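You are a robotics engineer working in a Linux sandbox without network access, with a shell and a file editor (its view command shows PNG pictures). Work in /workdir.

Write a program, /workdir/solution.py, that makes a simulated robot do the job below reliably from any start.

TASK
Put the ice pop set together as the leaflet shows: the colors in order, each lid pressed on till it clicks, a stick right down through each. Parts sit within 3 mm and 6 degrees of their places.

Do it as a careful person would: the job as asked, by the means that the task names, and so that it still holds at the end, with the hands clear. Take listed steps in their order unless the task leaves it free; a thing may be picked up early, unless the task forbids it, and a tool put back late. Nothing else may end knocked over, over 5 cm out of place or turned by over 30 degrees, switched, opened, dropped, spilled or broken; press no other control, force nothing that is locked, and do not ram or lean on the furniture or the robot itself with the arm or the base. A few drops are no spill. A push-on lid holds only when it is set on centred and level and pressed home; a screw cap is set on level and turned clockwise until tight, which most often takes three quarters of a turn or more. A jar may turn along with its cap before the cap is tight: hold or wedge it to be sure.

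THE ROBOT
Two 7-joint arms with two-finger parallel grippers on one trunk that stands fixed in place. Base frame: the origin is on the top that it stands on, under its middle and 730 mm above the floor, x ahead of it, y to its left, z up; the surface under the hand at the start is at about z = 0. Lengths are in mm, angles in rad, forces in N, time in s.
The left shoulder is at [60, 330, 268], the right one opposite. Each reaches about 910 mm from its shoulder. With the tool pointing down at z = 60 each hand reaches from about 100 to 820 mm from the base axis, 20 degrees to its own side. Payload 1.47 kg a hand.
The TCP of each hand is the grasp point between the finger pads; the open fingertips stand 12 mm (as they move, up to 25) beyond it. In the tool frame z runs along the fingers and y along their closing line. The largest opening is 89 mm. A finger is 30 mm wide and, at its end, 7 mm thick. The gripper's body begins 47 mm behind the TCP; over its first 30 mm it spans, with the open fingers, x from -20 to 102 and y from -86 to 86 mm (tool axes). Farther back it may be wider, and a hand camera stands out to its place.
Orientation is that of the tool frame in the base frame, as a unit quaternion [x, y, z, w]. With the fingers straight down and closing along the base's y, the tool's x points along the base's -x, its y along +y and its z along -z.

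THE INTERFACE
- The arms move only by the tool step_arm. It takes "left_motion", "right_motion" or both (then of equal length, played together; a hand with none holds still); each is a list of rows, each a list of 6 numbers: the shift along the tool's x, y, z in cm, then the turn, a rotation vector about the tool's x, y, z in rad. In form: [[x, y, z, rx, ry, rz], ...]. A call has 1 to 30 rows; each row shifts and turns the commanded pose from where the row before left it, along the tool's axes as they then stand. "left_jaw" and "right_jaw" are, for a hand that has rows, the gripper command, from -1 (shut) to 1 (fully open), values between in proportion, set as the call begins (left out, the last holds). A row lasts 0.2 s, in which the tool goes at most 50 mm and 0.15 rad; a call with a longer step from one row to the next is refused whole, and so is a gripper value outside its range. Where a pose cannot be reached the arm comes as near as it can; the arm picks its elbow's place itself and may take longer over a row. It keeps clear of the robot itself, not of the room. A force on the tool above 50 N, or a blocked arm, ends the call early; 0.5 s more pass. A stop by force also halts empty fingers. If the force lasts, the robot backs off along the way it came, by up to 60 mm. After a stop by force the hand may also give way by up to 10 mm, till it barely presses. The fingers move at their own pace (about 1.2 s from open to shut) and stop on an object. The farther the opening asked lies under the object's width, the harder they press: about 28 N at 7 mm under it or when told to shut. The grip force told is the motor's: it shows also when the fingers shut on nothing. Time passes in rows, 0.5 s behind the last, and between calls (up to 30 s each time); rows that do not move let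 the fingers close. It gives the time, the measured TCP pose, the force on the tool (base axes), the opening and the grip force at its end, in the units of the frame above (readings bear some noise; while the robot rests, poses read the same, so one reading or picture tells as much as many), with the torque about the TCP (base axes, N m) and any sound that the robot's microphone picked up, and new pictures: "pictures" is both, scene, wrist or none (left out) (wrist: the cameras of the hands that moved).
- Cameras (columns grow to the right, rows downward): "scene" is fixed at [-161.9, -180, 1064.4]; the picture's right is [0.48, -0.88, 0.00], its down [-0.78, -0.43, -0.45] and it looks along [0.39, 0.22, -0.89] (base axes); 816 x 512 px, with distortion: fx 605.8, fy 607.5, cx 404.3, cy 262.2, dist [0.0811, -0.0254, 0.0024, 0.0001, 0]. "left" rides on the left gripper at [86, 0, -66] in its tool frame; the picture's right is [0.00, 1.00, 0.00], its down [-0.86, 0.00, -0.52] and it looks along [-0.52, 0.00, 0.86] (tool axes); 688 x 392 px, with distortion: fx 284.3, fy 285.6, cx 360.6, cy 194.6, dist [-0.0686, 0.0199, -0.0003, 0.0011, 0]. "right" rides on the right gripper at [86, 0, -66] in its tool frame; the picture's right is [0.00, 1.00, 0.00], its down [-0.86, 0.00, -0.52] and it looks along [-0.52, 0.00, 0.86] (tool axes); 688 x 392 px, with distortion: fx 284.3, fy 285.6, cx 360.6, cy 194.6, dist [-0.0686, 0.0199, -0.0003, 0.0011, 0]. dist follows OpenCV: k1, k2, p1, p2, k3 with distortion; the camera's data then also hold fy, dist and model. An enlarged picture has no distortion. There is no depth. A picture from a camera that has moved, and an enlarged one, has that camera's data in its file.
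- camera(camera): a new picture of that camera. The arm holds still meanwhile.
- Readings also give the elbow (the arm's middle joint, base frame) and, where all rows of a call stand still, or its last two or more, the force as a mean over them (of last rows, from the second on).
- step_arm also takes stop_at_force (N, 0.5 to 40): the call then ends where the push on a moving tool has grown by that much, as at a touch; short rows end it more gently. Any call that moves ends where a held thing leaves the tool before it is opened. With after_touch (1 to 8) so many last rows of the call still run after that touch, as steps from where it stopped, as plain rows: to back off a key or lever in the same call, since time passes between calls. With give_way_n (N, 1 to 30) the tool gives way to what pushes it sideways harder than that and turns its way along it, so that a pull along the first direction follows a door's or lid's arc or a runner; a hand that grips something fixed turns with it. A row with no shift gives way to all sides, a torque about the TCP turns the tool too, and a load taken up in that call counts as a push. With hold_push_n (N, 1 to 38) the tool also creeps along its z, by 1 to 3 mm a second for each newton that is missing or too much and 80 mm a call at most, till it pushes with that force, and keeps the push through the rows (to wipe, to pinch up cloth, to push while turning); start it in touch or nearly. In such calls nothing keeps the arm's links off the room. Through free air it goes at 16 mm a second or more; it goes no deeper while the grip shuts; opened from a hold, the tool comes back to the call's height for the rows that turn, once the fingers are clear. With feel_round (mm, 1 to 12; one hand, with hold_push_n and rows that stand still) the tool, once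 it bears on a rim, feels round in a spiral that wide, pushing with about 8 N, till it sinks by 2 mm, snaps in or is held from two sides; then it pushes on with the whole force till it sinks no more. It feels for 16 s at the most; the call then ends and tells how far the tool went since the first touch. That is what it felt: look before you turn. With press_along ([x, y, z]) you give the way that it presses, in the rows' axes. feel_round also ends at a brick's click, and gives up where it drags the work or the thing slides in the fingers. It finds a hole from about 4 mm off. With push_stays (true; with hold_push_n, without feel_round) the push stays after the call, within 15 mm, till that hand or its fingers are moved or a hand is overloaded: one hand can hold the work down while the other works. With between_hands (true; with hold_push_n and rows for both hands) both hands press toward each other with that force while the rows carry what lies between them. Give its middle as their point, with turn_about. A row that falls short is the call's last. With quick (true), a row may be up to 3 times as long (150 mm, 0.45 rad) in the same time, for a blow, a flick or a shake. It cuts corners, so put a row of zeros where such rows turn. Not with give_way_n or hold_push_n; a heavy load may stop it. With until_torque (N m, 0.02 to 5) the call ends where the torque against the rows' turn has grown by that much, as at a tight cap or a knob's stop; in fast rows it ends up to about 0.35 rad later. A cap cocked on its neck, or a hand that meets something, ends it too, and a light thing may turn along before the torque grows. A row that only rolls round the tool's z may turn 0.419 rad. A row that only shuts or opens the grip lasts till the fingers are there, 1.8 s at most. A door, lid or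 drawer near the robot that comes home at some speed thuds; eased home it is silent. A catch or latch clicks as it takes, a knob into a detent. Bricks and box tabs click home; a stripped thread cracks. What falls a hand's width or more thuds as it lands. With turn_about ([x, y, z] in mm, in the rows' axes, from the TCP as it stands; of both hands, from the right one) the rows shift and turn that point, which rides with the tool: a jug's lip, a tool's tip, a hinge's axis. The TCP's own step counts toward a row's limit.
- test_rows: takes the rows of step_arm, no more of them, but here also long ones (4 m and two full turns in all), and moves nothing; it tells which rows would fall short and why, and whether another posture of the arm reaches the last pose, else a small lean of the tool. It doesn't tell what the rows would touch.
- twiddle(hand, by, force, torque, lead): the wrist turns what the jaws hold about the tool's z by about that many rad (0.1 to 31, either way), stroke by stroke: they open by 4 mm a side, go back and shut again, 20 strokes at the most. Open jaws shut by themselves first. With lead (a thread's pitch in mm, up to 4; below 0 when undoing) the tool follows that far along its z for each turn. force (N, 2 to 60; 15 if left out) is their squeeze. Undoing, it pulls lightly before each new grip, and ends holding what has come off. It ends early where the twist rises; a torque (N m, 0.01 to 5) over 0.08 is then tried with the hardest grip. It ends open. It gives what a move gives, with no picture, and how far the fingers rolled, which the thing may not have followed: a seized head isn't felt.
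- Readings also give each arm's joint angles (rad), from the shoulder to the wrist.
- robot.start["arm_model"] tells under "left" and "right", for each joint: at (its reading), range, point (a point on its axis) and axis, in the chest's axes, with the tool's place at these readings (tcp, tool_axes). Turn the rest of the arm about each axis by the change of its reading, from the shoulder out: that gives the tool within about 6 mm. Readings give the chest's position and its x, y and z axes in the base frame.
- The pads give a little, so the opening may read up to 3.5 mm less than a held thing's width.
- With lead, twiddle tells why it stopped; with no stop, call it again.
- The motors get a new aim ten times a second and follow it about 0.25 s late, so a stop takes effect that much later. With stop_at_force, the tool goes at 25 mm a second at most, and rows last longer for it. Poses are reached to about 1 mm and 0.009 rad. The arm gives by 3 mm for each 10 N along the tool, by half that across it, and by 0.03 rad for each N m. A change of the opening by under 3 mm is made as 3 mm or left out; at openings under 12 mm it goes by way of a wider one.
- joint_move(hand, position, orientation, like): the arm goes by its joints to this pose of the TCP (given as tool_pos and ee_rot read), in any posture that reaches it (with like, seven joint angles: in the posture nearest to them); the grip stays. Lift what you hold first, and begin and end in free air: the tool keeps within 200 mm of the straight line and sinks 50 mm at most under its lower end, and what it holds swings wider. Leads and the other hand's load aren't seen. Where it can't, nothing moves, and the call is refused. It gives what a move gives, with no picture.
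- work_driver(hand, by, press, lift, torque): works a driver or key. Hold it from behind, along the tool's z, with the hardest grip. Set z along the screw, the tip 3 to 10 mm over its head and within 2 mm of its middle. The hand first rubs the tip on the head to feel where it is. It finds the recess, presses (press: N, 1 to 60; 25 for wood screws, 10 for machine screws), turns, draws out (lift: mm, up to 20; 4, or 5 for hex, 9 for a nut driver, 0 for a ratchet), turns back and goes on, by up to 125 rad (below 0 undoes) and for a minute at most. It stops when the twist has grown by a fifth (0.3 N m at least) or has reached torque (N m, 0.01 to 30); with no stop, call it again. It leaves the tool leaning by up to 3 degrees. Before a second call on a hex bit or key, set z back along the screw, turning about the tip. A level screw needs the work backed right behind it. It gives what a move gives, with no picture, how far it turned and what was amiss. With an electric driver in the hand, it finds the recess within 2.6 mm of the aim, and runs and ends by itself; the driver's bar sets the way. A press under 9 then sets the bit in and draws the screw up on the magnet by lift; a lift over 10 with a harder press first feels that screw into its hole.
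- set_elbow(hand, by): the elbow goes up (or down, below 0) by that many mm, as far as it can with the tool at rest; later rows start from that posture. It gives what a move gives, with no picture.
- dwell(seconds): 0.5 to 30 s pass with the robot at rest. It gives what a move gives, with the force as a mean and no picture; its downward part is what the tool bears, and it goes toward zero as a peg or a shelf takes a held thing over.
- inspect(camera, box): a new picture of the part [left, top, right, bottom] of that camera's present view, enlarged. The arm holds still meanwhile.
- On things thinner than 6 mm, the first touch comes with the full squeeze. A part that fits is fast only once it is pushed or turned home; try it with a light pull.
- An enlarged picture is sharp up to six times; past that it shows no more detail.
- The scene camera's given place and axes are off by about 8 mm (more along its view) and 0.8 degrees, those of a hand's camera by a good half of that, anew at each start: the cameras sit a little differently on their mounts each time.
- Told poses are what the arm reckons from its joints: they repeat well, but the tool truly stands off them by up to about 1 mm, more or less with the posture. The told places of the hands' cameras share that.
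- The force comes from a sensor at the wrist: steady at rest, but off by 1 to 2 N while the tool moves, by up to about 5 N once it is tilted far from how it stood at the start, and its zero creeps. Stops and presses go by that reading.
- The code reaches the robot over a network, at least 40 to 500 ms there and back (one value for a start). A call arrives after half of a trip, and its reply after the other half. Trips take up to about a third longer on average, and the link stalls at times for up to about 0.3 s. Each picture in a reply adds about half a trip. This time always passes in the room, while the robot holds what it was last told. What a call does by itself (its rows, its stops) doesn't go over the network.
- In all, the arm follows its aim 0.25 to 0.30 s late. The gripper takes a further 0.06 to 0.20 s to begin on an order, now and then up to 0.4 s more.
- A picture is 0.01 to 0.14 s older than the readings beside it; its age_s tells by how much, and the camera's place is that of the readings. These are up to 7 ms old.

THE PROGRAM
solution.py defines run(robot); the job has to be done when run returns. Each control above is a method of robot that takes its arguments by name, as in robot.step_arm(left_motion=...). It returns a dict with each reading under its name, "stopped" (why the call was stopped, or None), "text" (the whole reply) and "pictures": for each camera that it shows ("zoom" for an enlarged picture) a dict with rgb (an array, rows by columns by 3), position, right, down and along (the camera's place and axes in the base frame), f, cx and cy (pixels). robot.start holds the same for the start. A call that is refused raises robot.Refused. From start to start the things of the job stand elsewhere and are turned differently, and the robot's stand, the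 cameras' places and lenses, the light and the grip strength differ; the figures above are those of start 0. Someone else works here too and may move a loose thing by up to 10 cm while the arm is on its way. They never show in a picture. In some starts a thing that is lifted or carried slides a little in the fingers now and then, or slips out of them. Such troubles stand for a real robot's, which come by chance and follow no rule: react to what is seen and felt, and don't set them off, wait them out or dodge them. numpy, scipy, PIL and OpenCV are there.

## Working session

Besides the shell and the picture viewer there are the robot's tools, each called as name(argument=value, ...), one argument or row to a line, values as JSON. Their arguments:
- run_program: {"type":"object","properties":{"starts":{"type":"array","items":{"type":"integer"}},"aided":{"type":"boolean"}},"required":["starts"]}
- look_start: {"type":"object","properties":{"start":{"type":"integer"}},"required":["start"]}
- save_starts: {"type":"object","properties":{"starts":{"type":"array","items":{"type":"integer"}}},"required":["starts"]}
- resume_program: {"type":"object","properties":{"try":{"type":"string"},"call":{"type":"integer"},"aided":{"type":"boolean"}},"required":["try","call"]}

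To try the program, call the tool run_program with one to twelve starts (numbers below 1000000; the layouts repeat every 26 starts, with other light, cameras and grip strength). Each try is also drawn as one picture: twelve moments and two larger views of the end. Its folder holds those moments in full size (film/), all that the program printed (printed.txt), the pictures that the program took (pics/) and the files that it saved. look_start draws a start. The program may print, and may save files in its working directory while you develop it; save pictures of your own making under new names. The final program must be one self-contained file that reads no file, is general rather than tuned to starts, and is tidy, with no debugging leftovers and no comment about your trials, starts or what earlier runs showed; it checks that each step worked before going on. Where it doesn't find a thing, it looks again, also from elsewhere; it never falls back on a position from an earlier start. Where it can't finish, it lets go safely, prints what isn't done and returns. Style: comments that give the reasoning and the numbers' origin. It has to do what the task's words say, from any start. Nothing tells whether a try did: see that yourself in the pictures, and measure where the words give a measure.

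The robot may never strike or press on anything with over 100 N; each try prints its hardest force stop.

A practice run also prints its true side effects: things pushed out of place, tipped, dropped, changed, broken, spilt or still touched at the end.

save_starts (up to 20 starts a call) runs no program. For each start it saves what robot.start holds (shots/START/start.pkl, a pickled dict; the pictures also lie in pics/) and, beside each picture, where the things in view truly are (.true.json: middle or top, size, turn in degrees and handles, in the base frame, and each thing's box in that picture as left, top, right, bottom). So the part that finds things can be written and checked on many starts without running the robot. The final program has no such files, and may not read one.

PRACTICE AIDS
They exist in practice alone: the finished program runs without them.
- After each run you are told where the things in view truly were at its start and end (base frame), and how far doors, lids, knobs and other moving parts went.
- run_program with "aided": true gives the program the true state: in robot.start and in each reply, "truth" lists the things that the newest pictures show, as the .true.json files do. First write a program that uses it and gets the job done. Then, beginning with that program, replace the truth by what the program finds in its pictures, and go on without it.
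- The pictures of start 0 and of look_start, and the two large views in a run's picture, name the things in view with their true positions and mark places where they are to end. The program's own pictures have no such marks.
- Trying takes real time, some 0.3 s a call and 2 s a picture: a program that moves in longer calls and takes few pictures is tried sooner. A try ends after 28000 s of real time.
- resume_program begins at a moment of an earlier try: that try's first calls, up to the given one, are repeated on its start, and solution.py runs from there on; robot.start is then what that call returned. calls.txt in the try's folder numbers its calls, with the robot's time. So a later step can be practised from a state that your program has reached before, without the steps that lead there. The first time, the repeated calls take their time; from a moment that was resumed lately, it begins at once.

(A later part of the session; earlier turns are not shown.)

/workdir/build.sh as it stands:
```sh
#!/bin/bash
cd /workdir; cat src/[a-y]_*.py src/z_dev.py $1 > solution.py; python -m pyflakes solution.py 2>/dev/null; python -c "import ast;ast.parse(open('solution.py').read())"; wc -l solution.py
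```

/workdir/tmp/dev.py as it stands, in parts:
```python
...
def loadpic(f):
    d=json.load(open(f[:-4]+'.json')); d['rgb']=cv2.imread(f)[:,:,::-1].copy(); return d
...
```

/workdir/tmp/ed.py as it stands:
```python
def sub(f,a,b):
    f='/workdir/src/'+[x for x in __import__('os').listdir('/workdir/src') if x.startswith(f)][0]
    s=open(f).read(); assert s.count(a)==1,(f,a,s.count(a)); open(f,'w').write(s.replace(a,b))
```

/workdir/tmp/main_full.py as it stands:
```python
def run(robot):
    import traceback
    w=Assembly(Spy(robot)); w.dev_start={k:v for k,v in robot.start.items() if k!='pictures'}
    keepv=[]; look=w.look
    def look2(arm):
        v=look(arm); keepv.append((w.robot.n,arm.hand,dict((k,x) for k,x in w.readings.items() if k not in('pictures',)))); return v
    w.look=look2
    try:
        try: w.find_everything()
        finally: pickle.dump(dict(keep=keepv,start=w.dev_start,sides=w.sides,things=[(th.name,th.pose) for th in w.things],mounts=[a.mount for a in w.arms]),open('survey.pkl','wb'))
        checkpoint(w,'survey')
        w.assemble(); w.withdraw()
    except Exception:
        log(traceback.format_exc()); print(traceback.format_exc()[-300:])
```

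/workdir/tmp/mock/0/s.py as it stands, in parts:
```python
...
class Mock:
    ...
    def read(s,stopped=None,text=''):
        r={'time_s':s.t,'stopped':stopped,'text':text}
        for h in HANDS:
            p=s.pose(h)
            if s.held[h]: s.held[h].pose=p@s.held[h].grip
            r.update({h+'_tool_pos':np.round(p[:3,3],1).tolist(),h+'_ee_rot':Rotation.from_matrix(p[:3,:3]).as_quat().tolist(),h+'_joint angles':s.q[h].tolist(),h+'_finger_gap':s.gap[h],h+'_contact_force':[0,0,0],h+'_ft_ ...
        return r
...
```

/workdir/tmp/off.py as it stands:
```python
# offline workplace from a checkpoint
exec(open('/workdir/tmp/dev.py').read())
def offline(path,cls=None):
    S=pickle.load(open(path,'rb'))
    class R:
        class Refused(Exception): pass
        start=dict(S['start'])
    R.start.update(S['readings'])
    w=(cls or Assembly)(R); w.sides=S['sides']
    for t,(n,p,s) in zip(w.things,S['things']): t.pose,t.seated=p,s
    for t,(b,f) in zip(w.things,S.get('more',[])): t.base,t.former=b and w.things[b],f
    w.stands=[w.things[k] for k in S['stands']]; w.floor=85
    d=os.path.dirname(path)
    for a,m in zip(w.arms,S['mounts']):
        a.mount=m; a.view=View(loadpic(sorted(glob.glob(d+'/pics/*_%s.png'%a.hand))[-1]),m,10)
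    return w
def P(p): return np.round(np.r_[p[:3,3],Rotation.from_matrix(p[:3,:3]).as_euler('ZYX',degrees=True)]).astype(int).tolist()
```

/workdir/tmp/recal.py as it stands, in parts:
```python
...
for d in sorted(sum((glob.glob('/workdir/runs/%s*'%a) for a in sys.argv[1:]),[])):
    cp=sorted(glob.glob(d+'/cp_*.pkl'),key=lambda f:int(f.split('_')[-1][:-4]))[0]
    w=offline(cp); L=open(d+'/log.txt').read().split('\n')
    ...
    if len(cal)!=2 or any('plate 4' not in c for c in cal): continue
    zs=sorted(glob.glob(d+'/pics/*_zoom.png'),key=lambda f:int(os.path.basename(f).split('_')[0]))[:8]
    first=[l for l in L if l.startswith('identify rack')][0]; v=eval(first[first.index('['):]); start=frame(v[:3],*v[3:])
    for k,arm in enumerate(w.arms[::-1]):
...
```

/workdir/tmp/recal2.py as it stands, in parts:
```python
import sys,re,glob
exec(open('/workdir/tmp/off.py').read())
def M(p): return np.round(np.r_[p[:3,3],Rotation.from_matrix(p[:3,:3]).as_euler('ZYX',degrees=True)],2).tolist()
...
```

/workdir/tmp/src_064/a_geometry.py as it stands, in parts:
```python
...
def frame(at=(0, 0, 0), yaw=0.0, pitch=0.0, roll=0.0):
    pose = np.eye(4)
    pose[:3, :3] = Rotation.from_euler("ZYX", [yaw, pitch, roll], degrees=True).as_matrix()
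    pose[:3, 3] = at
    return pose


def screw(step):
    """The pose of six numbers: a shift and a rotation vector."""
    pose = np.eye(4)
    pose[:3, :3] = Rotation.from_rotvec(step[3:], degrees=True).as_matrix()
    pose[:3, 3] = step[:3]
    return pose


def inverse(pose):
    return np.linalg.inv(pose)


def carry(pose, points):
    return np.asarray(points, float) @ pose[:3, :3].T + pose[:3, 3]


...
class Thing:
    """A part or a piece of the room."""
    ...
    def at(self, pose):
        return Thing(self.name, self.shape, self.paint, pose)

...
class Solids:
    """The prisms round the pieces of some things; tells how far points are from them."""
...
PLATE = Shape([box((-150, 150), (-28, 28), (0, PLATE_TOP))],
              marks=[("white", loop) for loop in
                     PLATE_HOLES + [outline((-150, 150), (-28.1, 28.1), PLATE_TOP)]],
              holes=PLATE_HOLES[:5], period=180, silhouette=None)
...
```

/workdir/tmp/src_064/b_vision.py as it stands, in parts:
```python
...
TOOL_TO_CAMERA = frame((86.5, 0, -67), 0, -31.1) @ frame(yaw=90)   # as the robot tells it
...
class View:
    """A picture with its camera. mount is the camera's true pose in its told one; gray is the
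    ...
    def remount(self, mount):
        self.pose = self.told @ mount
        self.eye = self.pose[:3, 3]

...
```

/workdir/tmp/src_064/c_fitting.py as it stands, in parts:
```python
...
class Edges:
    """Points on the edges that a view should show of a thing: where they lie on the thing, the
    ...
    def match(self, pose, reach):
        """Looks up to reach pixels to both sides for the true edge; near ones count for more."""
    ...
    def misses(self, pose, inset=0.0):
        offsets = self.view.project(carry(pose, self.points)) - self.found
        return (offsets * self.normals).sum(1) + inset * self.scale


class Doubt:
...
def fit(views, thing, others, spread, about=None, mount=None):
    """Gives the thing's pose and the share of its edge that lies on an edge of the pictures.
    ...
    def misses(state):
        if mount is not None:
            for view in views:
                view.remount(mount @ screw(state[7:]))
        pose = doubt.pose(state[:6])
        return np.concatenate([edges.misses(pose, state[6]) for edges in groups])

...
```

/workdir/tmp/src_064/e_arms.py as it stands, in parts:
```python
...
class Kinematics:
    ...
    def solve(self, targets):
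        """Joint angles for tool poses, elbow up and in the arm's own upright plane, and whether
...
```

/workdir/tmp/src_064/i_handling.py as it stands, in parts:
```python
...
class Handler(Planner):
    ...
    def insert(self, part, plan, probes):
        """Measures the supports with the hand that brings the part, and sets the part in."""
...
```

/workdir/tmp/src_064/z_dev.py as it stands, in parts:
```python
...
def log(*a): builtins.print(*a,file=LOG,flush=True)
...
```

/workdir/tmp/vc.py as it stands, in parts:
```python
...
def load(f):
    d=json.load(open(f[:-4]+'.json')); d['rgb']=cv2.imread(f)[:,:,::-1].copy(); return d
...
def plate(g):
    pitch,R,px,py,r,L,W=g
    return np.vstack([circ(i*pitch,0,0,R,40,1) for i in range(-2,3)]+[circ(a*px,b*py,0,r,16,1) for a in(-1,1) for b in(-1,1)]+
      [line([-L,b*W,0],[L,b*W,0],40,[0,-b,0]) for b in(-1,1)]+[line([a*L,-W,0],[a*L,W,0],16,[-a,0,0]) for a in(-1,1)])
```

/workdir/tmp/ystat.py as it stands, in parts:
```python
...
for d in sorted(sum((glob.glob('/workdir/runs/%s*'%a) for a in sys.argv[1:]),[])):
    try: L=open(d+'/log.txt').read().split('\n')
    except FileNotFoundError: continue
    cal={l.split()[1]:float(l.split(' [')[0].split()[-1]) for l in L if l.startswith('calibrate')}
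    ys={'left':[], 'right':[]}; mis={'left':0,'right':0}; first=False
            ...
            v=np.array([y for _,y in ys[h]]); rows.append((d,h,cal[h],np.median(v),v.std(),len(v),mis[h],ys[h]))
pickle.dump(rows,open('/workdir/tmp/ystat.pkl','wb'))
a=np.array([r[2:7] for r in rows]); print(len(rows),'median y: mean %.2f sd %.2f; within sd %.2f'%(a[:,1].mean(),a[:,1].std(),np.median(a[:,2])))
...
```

```bash
cd /workdir && cat > tmp/calb.py <<'E'
import sys,re,glob
exec(open('/workdir/tmp/off.py').read())
rows=pickle.load(open('/workdir/tmp/ystat.pkl','rb')); part=int(sys.argv[1]); out=[]
for r in rows[part::2]:
    d,hand=r[:2]
    if r[5]<4: continue
    L=open(d+'/log.txt').read().split('\n'); cal=[l for l in L if l.startswith('calibrate')]
    if len(cal)!=2 or any('plate 4' not in c for c in cal): continue
    zs=sorted(glob.glob(d+'/pics/*_zoom.png'),key=lambda f:int(os.path.basename(f).split('_')[0]))[:8]
    if len(zs)<8: continue
    k=['right','left'].index(hand); c=cal[k]; v,m=[eval(x) for x in re.findall(r'\[[^\]]*\]',c)]
    S=pickle.load(open(sorted(glob.glob(d+'/cp_*.pkl'),key=lambda f:int(f.split('_')[-1][:-4]))[0],'rb')); m0=S['mounts'][1-k]
    gray=View(loadpic(sorted(glob.glob(d+'/pics/0[0-4]*_%s.png'%hand))[-1]),m0,10).gray
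    pose0=frame((*v[:2],0),v[3]); plate=Thing('p',PLATE,'white',pose0); none=Solids([])
    H=np.zeros((37,37)); g=np.zeros(37); ok=True
    x0=np.zeros(37); x0[7:10]=m0[:3,3]; x0[10:13]=Rotation.from_matrix(m0[:3,:3]).as_rotvec(degrees=True)
    for j,f in enumerate(zs[4*k:4*k+4]):
        view=View(loadpic(f),m0,10,gray); p,s=fit([view],plate,none,(3,3,3,.5,.5,1))
        if s<0.7: ok=False; break
        e=Edges(view,plate.at(p),none); e.match(p,3); own=e.misses(p); own-=np.median(own)
        w=e.weight/(2.5+(.5*e.scale)**2)/(1+(own/.8)**2)
        def mis(x):
            view.remount(screw(x[7:13])@screw(x[13+6*j:19+6*j])); return e.misses(pose0@screw(x[:6]),x[6])
        r0=mis(x0); J=np.zeros((len(r0),37))
        for i in [*range(13),*range(13+6*j,19+6*j)]:
            x=x0.copy(); x[i]+=.01; J[:,i]=(mis(x)-r0)*100
        H+=J.T*w@J; g+=J.T*w@(r0-J@x0)
    if ok: out.append((d,hand,r[3],m0,H,g))
pickle.dump(out,open('/workdir/tmp/calb%d.pkl'%part,'wb')); print(len(out))
E
export OMP_NUM_THREADS=1; time (python tmp/calb.py 0 & python tmp/calb.py 1; wait)
cat > tmp/calc.py <<'E'
exec(open('/workdir/tmp/off.py').read())
D=sum((pickle.load(open('/workdir/tmp/calb%d.pkl'%k,'rb')) for k in(0,1)),[])
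p=carry(inverse(TOOL_TO_CAMERA),(0,0,35))
def run(st,sr,sm=3.,sa=.6):
    sc=np.r_[10,10,.7,.1,.1,2,.3,[sm]*3,[sa]*3,([st]*3+[sr]*3)*4]; Y=[]
    for d,h,y0,m0,H,g in D:
        x=-np.linalg.solve(H+np.diag(1/sc**2),g)
        Y.append(y0+carry(TOOL_TO_CAMERA@screw(x[7:13]),p)[1]-carry(TOOL_TO_CAMERA@m0,p)[1])
    Y=np.array(Y); print(st,sr,sm,sa,'mean %.2f sd %.2f max %.2f'%(Y.mean(),Y.std(),abs(Y).max()),np.round([y for y,x in zip(Y,D) if abs(x[2])>1.4],2)); return Y
print(len(D),np.std([x[2] for x in D]))
for st,sr in((1e-3,1e-3),(.1,1e-3),(.3,1e-3),(.6,1e-3),(1,1e-3),(.3,.05),(.3,.1),(.6,.05),(.6,.1),(1e-3,.1),(1,.2)): run(st,sr)
E
python tmp/calc.py
```

```text
73
79
152 0.5366976674567001
0.001 0.001 3.0 0.6 mean 0.18 sd 0.53 max 2.23 [1.29 2.23]
0.1 0.001 3.0 0.6 mean 0.08 sd 0.46 max 1.12 [0.16 0.52]
0.3 0.001 3.0 0.6 mean 0.03 sd 0.47 max 1.17 [-0.5  -0.41]
0.6 0.001 3.0 0.6 mean 0.03 sd 0.48 max 1.22 [-0.6  -0.55]
1 0.001 3.0 0.6 mean 0.03 sd 0.49 max 1.27 [-0.6  -0.59]
0.3 0.05 3.0 0.6 mean 0.08 sd 0.44 max 1.18 [-0.34 -0.43]
0.3 0.1 3.0 0.6 mean 0.11 sd 0.43 max 1.21 [-0.26 -0.59]
0.6 0.05 3.0 0.6 mean 0.08 sd 0.45 max 1.21 [-0.38 -0.51]
0.6 0.1 3.0 0.6 mean 0.11 sd 0.44 max 1.23 [-0.22 -0.57]
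0.001 0.1 3.0 0.6 mean 0.10 sd 0.43 max 1.21 [-0.31 -0.59]
1 0.2 3.0 0.6 mean 0.13 sd 0.45 max 1.30 [-0.13 -0.66]
real	1m2.763s
user	1m51.960s
sys	0m6.174s
```

```bash
cd /workdir && cat >> tmp/calc.py <<'E'
print()
def mounts(st,sr):
    sc=np.r_[10,10,.7,.1,.1,2,.3,[3.]*3,[.6]*3,([st]*3+[sr]*3)*4]
    return np.array([-np.linalg.solve(H+np.diag(1/sc**2),g)[7:13] for d,h,y0,m0,H,g in D])
A=mounts(1e-3,1e-3)
for st,sr in((1e-3,1e-3),(.15,.03),(.3,.05),(.6,.1)):
    B=mounts(st,sr); print(st,sr,'mount mean',B.mean(0).round(2),'sd',B.std(0).round(2))
    for q in ((0,0,35),(0,0,100),(0,0,180)):
        pc=carry(inverse(TOOL_TO_CAMERA),q); dd=np.array([carry(TOOL_TO_CAMERA@screw(b),pc)-carry(TOOL_TO_CAMERA@screw(a),pc) for a,b in zip(A,B)])
        if st>.01: print('    ',q,dd.mean(0).round(2),dd.std(0).round(2),abs(dd).max(0).round(2))
E
python tmp/calc.py | tail -14
```

```text
0.001 0.001 mount mean [ 0.21  0.79  0.65  0.04 -0.07  0.09] sd [2.45 2.72 5.66 0.32 0.29 0.29]
0.15 0.03 mount mean [-0.03  0.61  0.76  0.02 -0.02  0.05] sd [2.45 2.51 5.57 0.29 0.25 0.24]
     (0, 0, 35) [ 0.06 -0.12  0.16] [0.39 0.31 0.24] [1.56 2.41 0.72]
     (0, 0, 100) [ 0.03 -0.09  0.16] [0.29 0.23 0.24] [1.1  1.76 0.72]
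     (0, 0, 180) [ 0.   -0.06  0.16] [0.16 0.15 0.24] [0.62 0.95 0.72]
0.3 0.05 mount mean [-0.03  0.53  0.86  0.01 -0.02  0.05] sd [2.44 2.47 5.51 0.29 0.25 0.23]
     (0, 0, 35) [ 0.06 -0.1   0.28] [0.45 0.34 0.37] [1.73 2.66 1.13]
     (0, 0, 100) [ 0.03 -0.08  0.28] [0.33 0.26 0.37] [1.3  1.93 1.13]
     (0, 0, 180) [-0.01 -0.06  0.28] [0.18 0.16 0.37] [0.76 1.03 1.13]
0.6 0.1 mount mean [ 0.01  0.46  0.92  0.   -0.02  0.03] sd [2.4  2.42 5.43 0.29 0.24 0.21]
     (0, 0, 35) [ 0.08 -0.07  0.36] [0.49 0.37 0.49] [1.85 2.8  1.45]
     (0, 0, 100) [ 0.04 -0.06  0.36] [0.36 0.27 0.49] [1.4  2.03 1.45]
     (0, 0, 180) [-0.01 -0.05  0.36] [0.21 0.17 0.49] [0.84 1.08 1.45]
```

```bash
cd /workdir && python - <<'E'
import sys; sys.path.insert(0,'tmp')
from ed import sub
sub('c','''    # for distance; and the mount.
    scale = np.r_[doubt.spread, 0.3, [3.0] * 3, [0.6] * 3][:7 if mount is None else 13]
''','''    # for distance; the mount; and the arm's own error in each view, which would pass for the mount's.
    scale = np.r_[doubt.spread, 0.3]
    if mount is not None:
        scale = np.r_[scale, np.repeat([3.0, 0.6] + [0.2, 0.04] * len(views), 3)]
''')
sub('c','''        if mount is not None:
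            for view in views:
                view.remount(mount @ screw(state[7:]))
''','''        for view, error in zip(views, state[13:].reshape(-1, 6)):
            view.remount(mount @ screw(state[7:13]) @ screw(error))
''')
sub('c','''(mount @ screw(state[7:]),))''','''(mount @ screw(state[7:13]),))''')
E
cat > tmp/calv.py <<'E'
import sys,re,glob,time
exec(open('/workdir/tmp/off.py').read())
rows=pickle.load(open('/workdir/tmp/ystat.pkl','rb')); p=carry(inverse(TOOL_TO_CAMERA),(0,0,35)); out=[]
for r in [r for r in rows if r[5]>3 and (r[0][-12:-9] in('065','063') or '/065' in r[0] or '045_start48' in r[0] or '/050' in r[0])][int(sys.argv[1])::2]:
    d,hand=r[:2]; L=open(d+'/log.txt').read().split('\n'); cal=[l for l in L if l.startswith('calibrate')]
    if len(cal)!=2 or any('plate 4' not in c for c in cal): continue
    zs=sorted(glob.glob(d+'/pics/*_zoom.png'),key=lambda f:int(os.path.basename(f).split('_')[0]))[:8]
    k=['right','left'].index(hand); cp=sorted(glob.glob(d+'/cp_*.pkl'),key=lambda f:int(f.split('_')[-1][:-4]))[0]
    m0=pickle.load(open(cp,'rb'))['mounts'][1-k]; gray=View(loadpic(sorted(glob.glob(d+'/pics/0[0-4]*_%s.png'%hand))[-1]),m0,10).gray
    first=[l for l in L if l.startswith('identify rack')][0]; v=eval(first[first.index('['):])
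    views=[View(loadpic(f),np.eye(4),10,gray) for f in zs[4*k:4*k+4]]; t=time.process_time()
    pose,share,m=fit(views,Thing('p',PLATE,'white',frame(v[:3],*v[3:])),Solids([]),(10,10,.7,.1,.1,2),mount=np.eye(4))
    out.append((r[3],r[3]+carry(TOOL_TO_CAMERA@m,p)[1]-carry(TOOL_TO_CAMERA@m0,p)[1],share,time.process_time()-t))
a=np.array(out); print(len(a),'old sd %.2f max %.2f new sd %.2f max %.2f share min %.2f cpu %.1f'%(a[:,0].std(),abs(a[:,0]).max(),a[:,1].std(),abs(a[:,1]).max(),a[:,2].min(),a[:,3].mean()))
E
export OMP_NUM_THREADS=1; python tmp/calv.py 0 & python tmp/calv.py 1; wait
```

```text
19 old sd 0.48 max 1.10 new sd 0.35 max 0.93 share min 0.92 cpu 0.8
20 old sd 0.75 max 2.50 new sd 0.49 max 1.06 share min 0.96 cpu 0.8
```

```bash
cd /workdir && cp -r src tmp/src_066 && ./build.sh tmp/main_full.py
```

```text
2608 solution.py
```

run_program(
  starts=[123,124,125,126,127,128,129,130,131,132],
)

```text
start 123: the program ran to its end; ended at 1119 s after 799 calls; force stops 0; side effects: none; picture: runs/066_start123/film.png
truly, at the start (base frame, mm): drip tray middle [313.0, -119.0, 9.0], turned -92.0 degrees; end stand middle [449.0, 87.0, 41.0], turned 45.0 degrees; end stand middle [502.0, -147.0, 41.0], turned -7.0 degrees; rack plate middle [434.0, -123.0, 5.0], turned -87.0 degrees; red pop mold middle [224.0, 125.0, 40.0], turned 109.0 degrees; wooden stick middle [509.0, -329.0, 73.0], turned -88.0 degrees; orange pop mold middle [432.0, 248.0, 40.0], turned 96.0 degrees; wooden stick middle [510.0, -365.0, 73.0], turned -88.0 degrees; yellow pop mold middle [301.0, 348.0, 40.0], turned -179.0 degrees; wooden stick middle [512.0, -401.0, 73.0], turned -88.0 degrees; green pop mold middle [148.0, -102.0, 40.0], turned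 -12.0 degrees; wooden stick middle [513.0, -437.0, 73.0], turned -88.0 degrees; purple pop mold middle [150.0, 211.0, 40.0], turned 168.0 degrees; wooden stick middle [514.0, -473.0, 73.0], turned -88.0 degrees; red mold lid middle [410.0, -404.0, 12.0], turned -67.0 degrees; orange mold lid middle [208.0, -561.0, 12.0], turned -130.0 degrees
truly, at the end (base frame, mm): drip tray middle [314.0, -119.0, 9.0], turned -92.0 degrees; end stand middle [319.0, 19.0, 45.0], turned 88.0 degrees; end stand middle [309.0, -257.0, 45.0], turned 88.0 degrees; rack plate middle [315.0, -120.0, 77.0], turned -92.0 degrees; red pop mold middle [319.0, -19.0, 60.0], turned 74.0 degrees; wooden stick middle [311.0, -220.0, 92.0], turned -77.0 degrees; orange pop mold middle [316.0, -70.0, 60.0], turned 19.0 degrees; wooden stick middle [312.0, -170.0, 92.0], turned -59.0 degrees; yellow pop mold middle [314.0, -119.0, 60.0], turned 93.0 degrees; wooden stick middle [313.0, -118.0, 92.0], turned -62.0 degrees; green pop mold middle [313.0, -170.0, 60.0], turned -9.0 degrees; wooden stick middle [316.0, -70.0, 92.0], turned -63.0 degrees; purple pop mold middle [311.0, -219.0, 60.0], turned -77.0 degrees; wooden stick middle [319.0, -19.0, 92.0], turned -63.0 degrees; red mold lid middle [319.0, -19.0, 103.0], turned 78.0 degrees; orange mold lid middle [316.0, -70.0, 103.0], turned -26.0 degrees

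start 124: the program ran to its end; ended at 1582 s after 886 calls; force stops 0; side effects: none; picture: runs/066_start124/film.png
truly, at the start (base frame, mm): drip tray middle [284.0, -53.0, 9.0], turned -101.0 degrees; end stand middle [177.0, -92.0, 41.0], turned -2.0 degrees; end stand middle [135.0, 466.0, 41.0], turned -152.0 degrees; rack plate middle [412.0, -54.0, 5.0], turned 90.0 degrees; red pop mold middle [454.0, 213.0, 40.0], turned -8.0 degrees; wooden stick middle [436.0, -259.0, 73.0], turned -89.0 degrees; orange pop mold middle [92.0, 213.0, 40.0], turned -55.0 degrees; wooden stick middle [436.0, -295.0, 73.0], turned -89.0 degrees; yellow pop mold middle [216.0, 260.0, 40.0], turned 42.0 degrees; wooden stick middle [436.0, -331.0, 73.0], turned -89.0 degrees; green pop mold middle [97.0, 122.0, 40.0], turned 55.0 degrees; wooden stick middle [437.0, -367.0, 73.0], turned -89.0 degrees; purple pop mold middle [590.0, 250.0, 40.0], turned 142.0 degrees; wooden stick middle [437.0, -403.0, 73.0], turned -89.0 degrees; red mold lid middle [244.0, -277.0, 12.0], turned -122.0 degrees; orange mold lid middle [114.0, -470.0, 12.0], turned -116.0 degrees
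truly, at the end (base frame, mm): drip tray middle [283.0, -53.0, 9.0], turned -101.0 degrees; end stand middle [256.0, -189.0, 45.0], turned 79.0 degrees; end stand middle [310.0, 82.0, 45.0], turned 79.0 degrees; rack plate middle [284.0, -53.0, 77.0], turned 79.0 degrees; red pop mold middle [303.0, 45.0, 60.0], turned -71.0 degrees; wooden stick middle [264.0, -152.0, 92.0], turned -56.0 degrees; orange pop mold middle [292.0, -4.0, 60.0], turned 112.0 degrees; wooden stick middle [273.0, -102.0, 92.0], turned -86.0 degrees; yellow pop mold middle [284.0, -53.0, 60.0], turned -41.0 degrees; wooden stick middle [284.0, -52.0, 92.0], turned -86.0 degrees; green pop mold middle [273.0, -102.0, 60.0], turned -31.0 degrees; wooden stick middle [293.0, -5.0, 92.0], turned -87.0 degrees; purple pop mold middle [264.0, -152.0, 60.0], turned 57.0 degrees; wooden stick middle [303.0, 45.0, 92.0], turned -87.0 degrees; red mold lid middle [303.0, 45.0, 103.0], turned 175.0 degrees; orange mold lid middle [292.0, -4.0, 103.0], turned -35.0 degrees

start 125: the program ran to its end; ended at 1233 s after 831 calls; force stops 0; side effects: none; picture: runs/066_start125/film.png
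truly, at the start (base frame, mm): drip tray middle [288.0, -162.0, 9.0], turned -95.0 degrees; end stand middle [90.0, 224.0, 41.0], turned 99.0 degrees; end stand middle [347.0, 244.0, 41.0], turned 96.0 degrees; rack plate middle [420.0, -74.0, 5.0], turned -82.0 degrees; red pop mold middle [56.0, -117.0, 40.0], turned -117.0 degrees; wooden stick middle [403.0, -375.0, 73.0], turned -78.0 degrees; orange pop mold middle [261.0, 152.0, 40.0], turned -129.0 degrees; wooden stick middle [410.0, -410.0, 73.0], turned -78.0 degrees; yellow pop mold middle [233.0, 340.0, 40.0], turned -88.0 degrees; wooden stick middle [418.0, -445.0, 73.0], turned -78.0 degrees; green pop mold middle [360.0, 181.0, 40.0], turned 64.0 degrees; wooden stick middle [425.0, -480.0, 73.0], turned -78.0 degrees; purple pop mold middle [494.0, 138.0, 40.0], turned -49.0 degrees; wooden stick middle [433.0, -515.0, 73.0], turned -78.0 degrees; red mold lid middle [309.0, -451.0, 12.0], turned -89.0 degrees; orange mold lid middle [181.0, -663.0, 12.0], turned 163.0 degrees
truly, at the end (base frame, mm): drip tray middle [288.0, -161.0, 9.0], turned -95.0 degrees; end stand middle [276.0, -299.0, 45.0], turned -95.0 degrees; end stand middle [300.0, -24.0, 45.0], turned 85.0 degrees; rack plate middle [287.0, -161.0, 77.0], turned -95.0 degrees; red pop mold middle [296.0, -61.0, 60.0], turned -126.0 degrees; wooden stick middle [279.0, -261.0, 92.0], turned -51.0 degrees; orange pop mold middle [292.0, -111.0, 60.0], turned -105.0 degrees; wooden stick middle [284.0, -209.0, 92.0], turned -80.0 degrees; yellow pop mold middle [286.0, -161.0, 60.0], turned 27.0 degrees; wooden stick middle [286.0, -161.0, 92.0], turned -65.0 degrees; green pop mold middle [284.0, -210.0, 60.0], turned -11.0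 degrees; wooden stick middle [292.0, -112.0, 92.0], turned -66.0 degrees; purple pop mold middle [280.0, -261.0, 60.0], turned -100.0 degrees; wooden stick middle [296.0, -61.0, 92.0], turned -65.0 degrees; red mold lid middle [296.0, -61.0, 103.0], turned 7.0 degrees; orange mold lid middle [292.0, -111.0, 103.0], turned -81.0 degrees

start 126: the program ran to its end; ended at 1165 s after 767 calls; force stops 0; side effects: none; picture: runs/066_start126/film.png
truly, at the start (base frame, mm): drip tray middle [191.0, 148.0, 9.0], turned 98.0 degrees; end stand middle [255.0, 446.0, 41.0], turned -171.0 degrees; end stand middle [173.0, 387.0, 41.0], turned -83.0 degrees; rack plate middle [403.0, 172.0, 5.0], turned -89.0 degrees; red pop mold middle [263.0, 531.0, 40.0], turned 92.0 degrees; wooden stick middle [444.0, -45.0, 73.0], turned -90.0 degrees; orange pop mold middle [388.0, 624.0, 40.0], turned 104.0 degrees; wooden stick middle [444.0, -81.0, 73.0], turned -90.0 degrees; yellow pop mold middle [70.0, 535.0, 40.0], turned 81.0 degrees; wooden stick middle [444.0, -117.0, 73.0], turned -90.0 degrees; green pop mold middle [439.0, 471.0, 40.0], turned -59.0 degrees; wooden stick middle [444.0, -153.0, 73.0], turned -90.0 degrees; purple pop mold middle [325.0, 311.0, 40.0], turned 144.0 degrees; wooden stick middle [443.0, -189.0, 73.0], turned -90.0 degrees; red mold lid middle [286.0, -89.0, 12.0], turned -123.0 degrees; orange mold lid middle [176.0, -243.0, 12.0], turned 60.0 degrees
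truly, at the end (base frame, mm): drip tray middle [191.0, 148.0, 9.0], turned 98.0 degrees; end stand middle [173.0, 285.0, 45.0], turned -82.0 degrees; end stand middle [209.0, 11.0, 45.0], turned -82.0 degrees; rack plate middle [190.0, 148.0, 77.0], turned 98.0 degrees; red pop mold middle [204.0, 49.0, 60.0], turned -37.0 degrees; wooden stick middle [177.0, 247.0, 92.0], turned -82.0 degrees; orange pop mold middle [196.0, 98.0, 60.0], turned 6.0 degrees; wooden stick middle [182.0, 197.0, 92.0], turned -171.0 degrees; yellow pop mold middle [190.0, 147.0, 60.0], turned -69.0 degrees; wooden stick middle [190.0, 147.0, 92.0], turned -112.0 degrees; green pop mold middle [183.0, 197.0, 60.0], turned -85.0 degrees; wooden stick middle [196.0, 98.0, 92.0], turned -112.0 degrees; purple pop mold middle [177.0, 247.0, 60.0], turned 106.0 degrees; wooden stick middle [203.0, 50.0, 92.0], turned -68.0 degrees; red mold lid middle [204.0, 49.0, 103.0], turned -131.0 degrees; orange mold lid middle [196.0, 98.0, 103.0], turned -8.0 degrees

start 127: the program ran to its end; ended at 1059 s after 732 calls; force stops 0; side effects: none; picture: runs/066_start127/film.png
truly, at the start (base frame, mm): drip tray middle [321.0, -33.0, 9.0], turned -91.0 degrees; end stand middle [187.0, 10.0, 41.0], turned -152.0 degrees; end stand middle [437.0, 209.0, 41.0], turned 164.0 degrees; rack plate middle [445.0, -40.0, 5.0], turned -92.0 degrees; red pop mold middle [451.0, 423.0, 40.0], turned 170.0 degrees; wooden stick middle [410.0, -265.0, 73.0], turned -76.0 degrees; orange pop mold middle [171.0, 90.0, 40.0], turned -13.0 degrees; wooden stick middle [418.0, -300.0, 73.0], turned -76.0 degrees; yellow pop mold middle [184.0, 162.0, 40.0], turned 38.0 degrees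; wooden stick middle [427.0, -335.0, 73.0], turned -76.0 degrees; wooden stick middle [436.0, -370.0, 73.0], turned -76.0 degrees; purple pop mold middle [320.0, 205.0, 40.0], turned 116.0 degrees; wooden stick middle [445.0, -405.0, 73.0], turned -76.0 degrees; red mold lid middle [326.0, -241.0, 12.0], turned -74.0 degrees; orange mold lid middle [216.0, -495.0, 12.0], turned -60.0 degrees; yellow mold lid middle [328.0, -317.0, 12.0], turned 21.0 degrees
truly, at the end (base frame, mm): drip tray middle [321.0, -34.0, 9.0], turned -91.0 degrees; end stand middle [318.0, -172.0, 45.0], turned -91.0 degrees; end stand middle [324.0, 104.0, 45.0], turned 89.0 degrees; rack plate middle [320.0, -35.0, 77.0], turned -91.0 degrees; red pop mold middle [322.0, 65.0, 60.0], turned 74.0 degrees; wooden stick middle [318.0, -134.0, 92.0], turned -48.0 degrees; orange pop mold middle [322.0, 15.0, 60.0], turned 0.0 degrees; wooden stick middle [318.0, -83.0, 92.0], turned -78.0 degrees; yellow pop mold middle [320.0, -35.0, 60.0], turned 52.0 degrees; wooden stick middle [320.0, -36.0, 92.0], turned -77.0 degrees; green pop mold middle [318.0, -84.0, 60.0], turned -47.0 degrees; wooden stick middle [322.0, 14.0, 92.0], turned -77.0 degrees; purple pop mold middle [319.0, -135.0, 60.0], turned 145.0 degrees; wooden stick middle [322.0, 66.0, 92.0], turned -101.0 degrees; red mold lid middle [322.0, 65.0, 103.0], turned -91.0 degrees; orange mold lid middle [322.0, 15.0, 103.0], turned 71.0 degrees

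start 128: the program ran to its end; ended at 1369 s after 853 calls; force stops 0; side effects: none; picture: runs/066_start128/film.png
truly, at the start (base frame, mm): drip tray middle [313.0, 80.0, 9.0], turned -93.0 degrees; end stand middle [402.0, -69.0, 41.0], turned 172.0 degrees; end stand middle [388.0, 295.0, 41.0], turned 27.0 degrees; rack plate middle [473.0, -29.0, 5.0], turned -89.0 degrees; red pop mold middle [138.0, 148.0, 40.0], turned 173.0 degrees; wooden stick middle [389.0, -166.0, 73.0], turned -88.0 degrees; orange pop mold middle [192.0, 71.0, 40.0], turned 79.0 degrees; wooden stick middle [390.0, -202.0, 73.0], turned -88.0 degrees; yellow pop mold middle [229.0, 359.0, 40.0], turned -19.0 degrees; wooden stick middle [391.0, -238.0, 73.0], turned -88.0 degrees; green pop mold middle [250.0, 550.0, 40.0], turned 113.0 degrees; wooden stick middle [392.0, -274.0, 73.0], turned -88.0 degrees; purple pop mold middle [464.0, 326.0, 40.0], turned -10.0 degrees; wooden stick middle [393.0, -310.0, 73.0], turned -88.0 degrees; red mold lid middle [285.0, -209.0, 12.0], turned -57.0 degrees; orange mold lid middle [280.0, -362.0, 12.0], turned 18.0 degrees
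truly, at the end (base frame, mm): drip tray middle [314.0, 80.0, 9.0], turned -93.0 degrees; end stand middle [307.0, -58.0, 45.0], turned 87.0 degrees; end stand middle [321.0, 218.0, 45.0], turned -93.0 degrees; rack plate middle [314.0, 81.0, 77.0], turned -93.0 degrees; red pop mold middle [319.0, 180.0, 60.0], turned 169.0 degrees; wooden stick middle [307.0, -18.0, 92.0], turned -71.0 degrees; orange pop mold middle [317.0, 130.0, 60.0], turned 105.0 degrees; wooden stick middle [312.0, 32.0, 92.0], turned -47.0 degrees; yellow pop mold middle [314.0, 81.0, 60.0], turned -128.0 degrees; wooden stick middle [313.0, 82.0, 92.0], turned -123.0 degrees; green pop mold middle [312.0, 32.0, 60.0], turned 11.0 degrees; wooden stick middle [317.0, 130.0, 92.0], turned -89.0 degrees; purple pop mold middle [307.0, -19.0, 60.0], turned -78.0 degrees; wooden stick middle [319.0, 179.0, 92.0], turned -123.0 degrees; red mold lid middle [319.0, 180.0, 103.0], turned -46.0 degrees; orange mold lid middle [317.0, 130.0, 103.0], turned 45.0 degrees

start 129: the program ran to its end; ended at 1181 s after 833 calls; force stops 0; side effects: none; picture: runs/066_start129/film.png
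truly, at the start (base frame, mm): drip tray middle [327.0, 73.0, 9.0], turned 82.0 degrees; end stand middle [199.0, -18.0, 41.0], turned 79.0 degrees; end stand middle [351.0, 289.0, 41.0], turned 69.0 degrees; rack plate middle [451.0, -67.0, 5.0], turned -87.0 degrees; red pop mold middle [243.0, 467.0, 40.0], turned -163.0 degrees; wooden stick middle [403.0, -256.0, 73.0], turned -91.0 degrees; orange pop mold middle [229.0, -151.0, 40.0], turned 78.0 degrees; wooden stick middle [402.0, -292.0, 73.0], turned -91.0 degrees; yellow pop mold middle [200.0, 178.0, 40.0], turned -27.0 degrees; wooden stick middle [402.0, -328.0, 73.0], turned -91.0 degrees; green pop mold middle [448.0, 175.0, 40.0], turned 82.0 degrees; wooden stick middle [402.0, -364.0, 73.0], turned -91.0 degrees; purple pop mold middle [447.0, 383.0, 40.0], turned 31.0 degrees; wooden stick middle [401.0, -400.0, 73.0], turned -91.0 degrees; red mold lid middle [325.0, -260.0, 12.0], turned -66.0 degrees; yellow mold lid middle [290.0, -352.0, 12.0], turned -58.0 degrees
truly, at the end (base frame, mm): drip tray middle [328.0, 73.0, 9.0], turned 82.0 degrees; end stand middle [310.0, -64.0, 45.0], turned 82.0 degrees; end stand middle [347.0, 209.0, 45.0], turned 82.0 degrees; rack plate middle [328.0, 73.0, 77.0], turned -97.0 degrees; red pop mold middle [315.0, -26.0, 60.0], turned 101.0 degrees; wooden stick middle [340.0, 171.0, 92.0], turned -38.0 degrees; orange pop mold middle [321.0, 23.0, 60.0], turned 56.0 degrees; wooden stick middle [334.0, 120.0, 92.0], turned -113.0 degrees; yellow pop mold middle [328.0, 73.0, 60.0], turned -25.0 degrees; wooden stick middle [327.0, 72.0, 92.0], turned -114.0 degrees; green pop mold middle [334.0, 121.0, 60.0], turned 8.0 degrees; wooden stick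 middle [320.0, 23.0, 92.0], turned -114.0 degrees; purple pop mold middle [340.0, 171.0, 60.0], turned -9.0 degrees; wooden stick middle [314.0, -27.0, 92.0], turned -113.0 degrees; red mold lid middle [315.0, -26.0, 103.0], turned -130.0 degrees; orange mold lid middle [321.0, 23.0, 103.0], turned 62.0 degrees

start 130: the program ran to its end; ended at 817 s after 403 calls; force stops 0; side effects: pop yellow on the floor; picture: runs/066_start130/film.png
truly, at the start (base frame, mm): drip tray middle [260.0, 24.0, 9.0], turned -84.0 degrees; end stand middle [331.0, 374.0, 41.0], turned 134.0 degrees; end stand middle [364.0, 298.0, 41.0], turned 67.0 degrees; rack plate middle [405.0, 1.0, 5.0], turned -95.0 degrees; red pop mold middle [450.0, 248.0, 40.0], turned 85.0 degrees; wooden stick middle [396.0, -209.0, 73.0], turned -77.0 degrees; orange pop mold middle [113.0, -6.0, 40.0], turned -36.0 degrees; wooden stick middle [404.0, -245.0, 73.0], turned -77.0 degrees; yellow pop mold middle [72.0, 193.0, 40.0], turned 96.0 degrees; wooden stick middle [412.0, -280.0, 73.0], turned -77.0 degrees; wooden stick middle [420.0, -315.0, 73.0], turned -77.0 degrees; purple pop mold middle [79.0, 75.0, 40.0], turned -40.0 degrees; wooden stick middle [428.0, -350.0, 73.0], turned -77.0 degrees; red mold lid middle [262.0, -292.0, 12.0], turned -73.0 degrees; orange mold lid middle [159.0, -413.0, 12.0], turned 32.0 degrees; green mold lid middle [250.0, -190.0, 12.0], turned -67.0 degrees
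truly, at the end (base frame, mm): drip tray middle [260.0, 24.0, 9.0], turned -84.0 degrees; end stand middle [247.0, 162.0, 45.0], turned 96.0 degrees; end stand middle [273.0, -113.0, 45.0], turned 96.0 degrees; rack plate middle [260.0, 25.0, 77.0], turned -85.0 degrees; red pop mold middle [251.0, 124.0, 60.0], turned 16.0 degrees; wooden stick middle [396.0, -209.0, 73.0], turned -77.0 degrees; orange pop mold middle [254.0, 76.0, 60.0], turned 59.0 degrees; wooden stick middle [404.0, -245.0, 73.0], turned -77.0 degrees; yellow pop mold middle [-617.0, -77.0, -712.0], turned 147.0 degrees; wooden stick middle [412.0, -280.0, 73.0], turned -77.0 degrees; green pop mold middle [230.0, 307.0, 40.0], turned 94.0 degrees; wooden stick middle [420.0, -315.0, 73.0], turned -77.0 degrees; purple pop mold middle [79.0, 75.0, 40.0], turned -40.0 degrees; wooden stick middle [428.0, -350.0, 73.0], turned -77.0 degrees; red mold lid middle [262.0, -292.0, 12.0], turned -73.0 degrees; orange mold lid middle [159.0, -413.0, 12.0], turned 32.0 degrees
    ~~~~~~~~~~~~~~~^^^^^^^
  File "solution.py", line 1517, in find_again
    self.search(views, interest, [sought])
    ~~~~~~~~~~~^^^^^^^^^^^^^^^^^^^^^^^^^^^
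  File "solution.py", line 1500, in search
    raise Trouble("not found: " + ", ".join(missing))
<run_path>.Trouble: not found: yellow mold

start 131: the program ran to its end; ended at 1273 s after 802 calls; force stops 0; side effects: none; picture: runs/066_start131/film.png
truly, at the start (base frame, mm): drip tray middle [286.0, 97.0, 9.0], turned -95.0 degrees; end stand middle [210.0, 334.0, 41.0], turned 157.0 degrees; end stand middle [250.0, 435.0, 41.0], turned -83.0 degrees; rack plate middle [416.0, 67.0, 5.0], turned -91.0 degrees; red pop mold middle [489.0, 193.0, 40.0], turned -85.0 degrees; wooden stick middle [381.0, -170.0, 73.0], turned -91.0 degrees; orange pop mold middle [157.0, 443.0, 40.0], turned 25.0 degrees; wooden stick middle [381.0, -206.0, 73.0], turned -91.0 degrees; yellow pop mold middle [475.0, 338.0, 40.0], turned -9.0 degrees; wooden stick middle [380.0, -242.0, 73.0], turned -91.0 degrees; green pop mold middle [165.0, 139.0, 40.0], turned -111.0 degrees; wooden stick middle [380.0, -278.0, 73.0], turned -91.0 degrees; purple pop mold middle [289.0, 350.0, 40.0], turned -106.0 degrees; wooden stick middle [379.0, -314.0, 73.0], turned -91.0 degrees; red mold lid middle [260.0, -182.0, 12.0], turned -110.0 degrees; orange mold lid middle [192.0, -375.0, 12.0], turned 77.0 degrees
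truly, at the end (base frame, mm): drip tray middle [287.0, 97.0, 9.0], turned -95.0 degrees; end stand middle [274.0, -40.0, 45.0], turned 85.0 degrees; end stand middle [299.0, 235.0, 45.0], turned -95.0 degrees; rack plate middle [287.0, 98.0, 77.0], turned -95.0 degrees; red pop mold middle [295.0, 197.0, 60.0], turned -75.0 degrees; wooden stick middle [276.0, 0.0, 92.0], turned -79.0 degrees; orange pop mold middle [291.0, 148.0, 60.0], turned -110.0 degrees; wooden stick middle [281.0, 48.0, 92.0], turned -84.0 degrees; yellow pop mold middle [286.0, 98.0, 60.0], turned -78.0 degrees; wooden stick middle [286.0, 97.0, 92.0], turned -81.0 degrees; green pop mold middle [281.0, 48.0, 60.0], turned -101.0 degrees; wooden stick middle [291.0, 147.0, 92.0], turned -79.0 degrees; purple pop mold middle [276.0, -1.0, 60.0], turned -119.0 degrees; wooden stick middle [295.0, 196.0, 92.0], turned -73.0 degrees; red mold lid middle [295.0, 197.0, 103.0], turned -129.0 degrees; orange mold lid middle [291.0, 148.0, 103.0], turned 120.0 degrees

start 132: the program ran to its end; ended at 1525 s after 903 calls; force stops 0; side effects: none; picture: runs/066_start132/film.png
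truly, at the start (base frame, mm): drip tray middle [310.0, -40.0, 9.0], turned -90.0 degrees; end stand middle [426.0, 184.0, 41.0], turned 6.0 degrees; end stand middle [479.0, 110.0, 41.0], turned -156.0 degrees; rack plate middle [421.0, -98.0, 5.0], turned -87.0 degrees; red pop mold middle [219.0, 128.0, 40.0], turned -82.0 degrees; wooden stick middle [384.0, -291.0, 73.0], turned -91.0 degrees; orange pop mold middle [207.0, 42.0, 40.0], turned -167.0 degrees; wooden stick middle [384.0, -327.0, 73.0], turned -91.0 degrees; yellow pop mold middle [241.0, 204.0, 40.0], turned -147.0 degrees; wooden stick middle [384.0, -363.0, 73.0], turned -91.0 degrees; green pop mold middle [487.0, 393.0, 40.0], turned -53.0 degrees; wooden stick middle [383.0, -399.0, 73.0], turned -91.0 degrees; purple pop mold middle [359.0, 352.0, 40.0], turned -49.0 degrees; wooden stick middle [383.0, -435.0, 73.0], turned -91.0 degrees; red mold lid middle [209.0, -187.0, 12.0], turned -62.0 degrees; orange mold lid middle [199.0, -449.0, 12.0], turned -152.0 degrees
truly, at the end (base frame, mm): drip tray middle [311.0, -40.0, 9.0], turned -90.0 degrees; end stand middle [312.0, 99.0, 45.0], turned -90.0 degrees; end stand middle [311.0, -177.0, 45.0], turned -90.0 degrees; rack plate middle [312.0, -39.0, 77.0], turned -90.0 degrees; red pop mold middle [312.0, 62.0, 60.0], turned -104.0 degrees; wooden stick middle [312.0, -139.0, 92.0], turned 61.0 degrees; orange pop mold middle [312.0, 10.0, 60.0], turned 178.0 degrees; wooden stick middle [311.0, -89.0, 92.0], turned -51.0 degrees; yellow pop mold middle [312.0, -39.0, 60.0], turned -163.0 degrees; wooden stick middle [311.0, -39.0, 92.0], turned -49.0 degrees; green pop mold middle [312.0, -89.0, 60.0], turned -163.0 degrees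; wooden stick middle [312.0, 11.0, 92.0], turned -44.0 degrees; purple pop mold middle [311.0, -140.0, 60.0], turned -105.0 degrees; wooden stick middle [311.0, 62.0, 91.0], turned -74.0 degrees; red mold lid middle [312.0, 62.0, 103.0], turned -110.0 degrees; orange mold lid middle [312.0, 10.0, 103.0], turned -47.0 degrees
```

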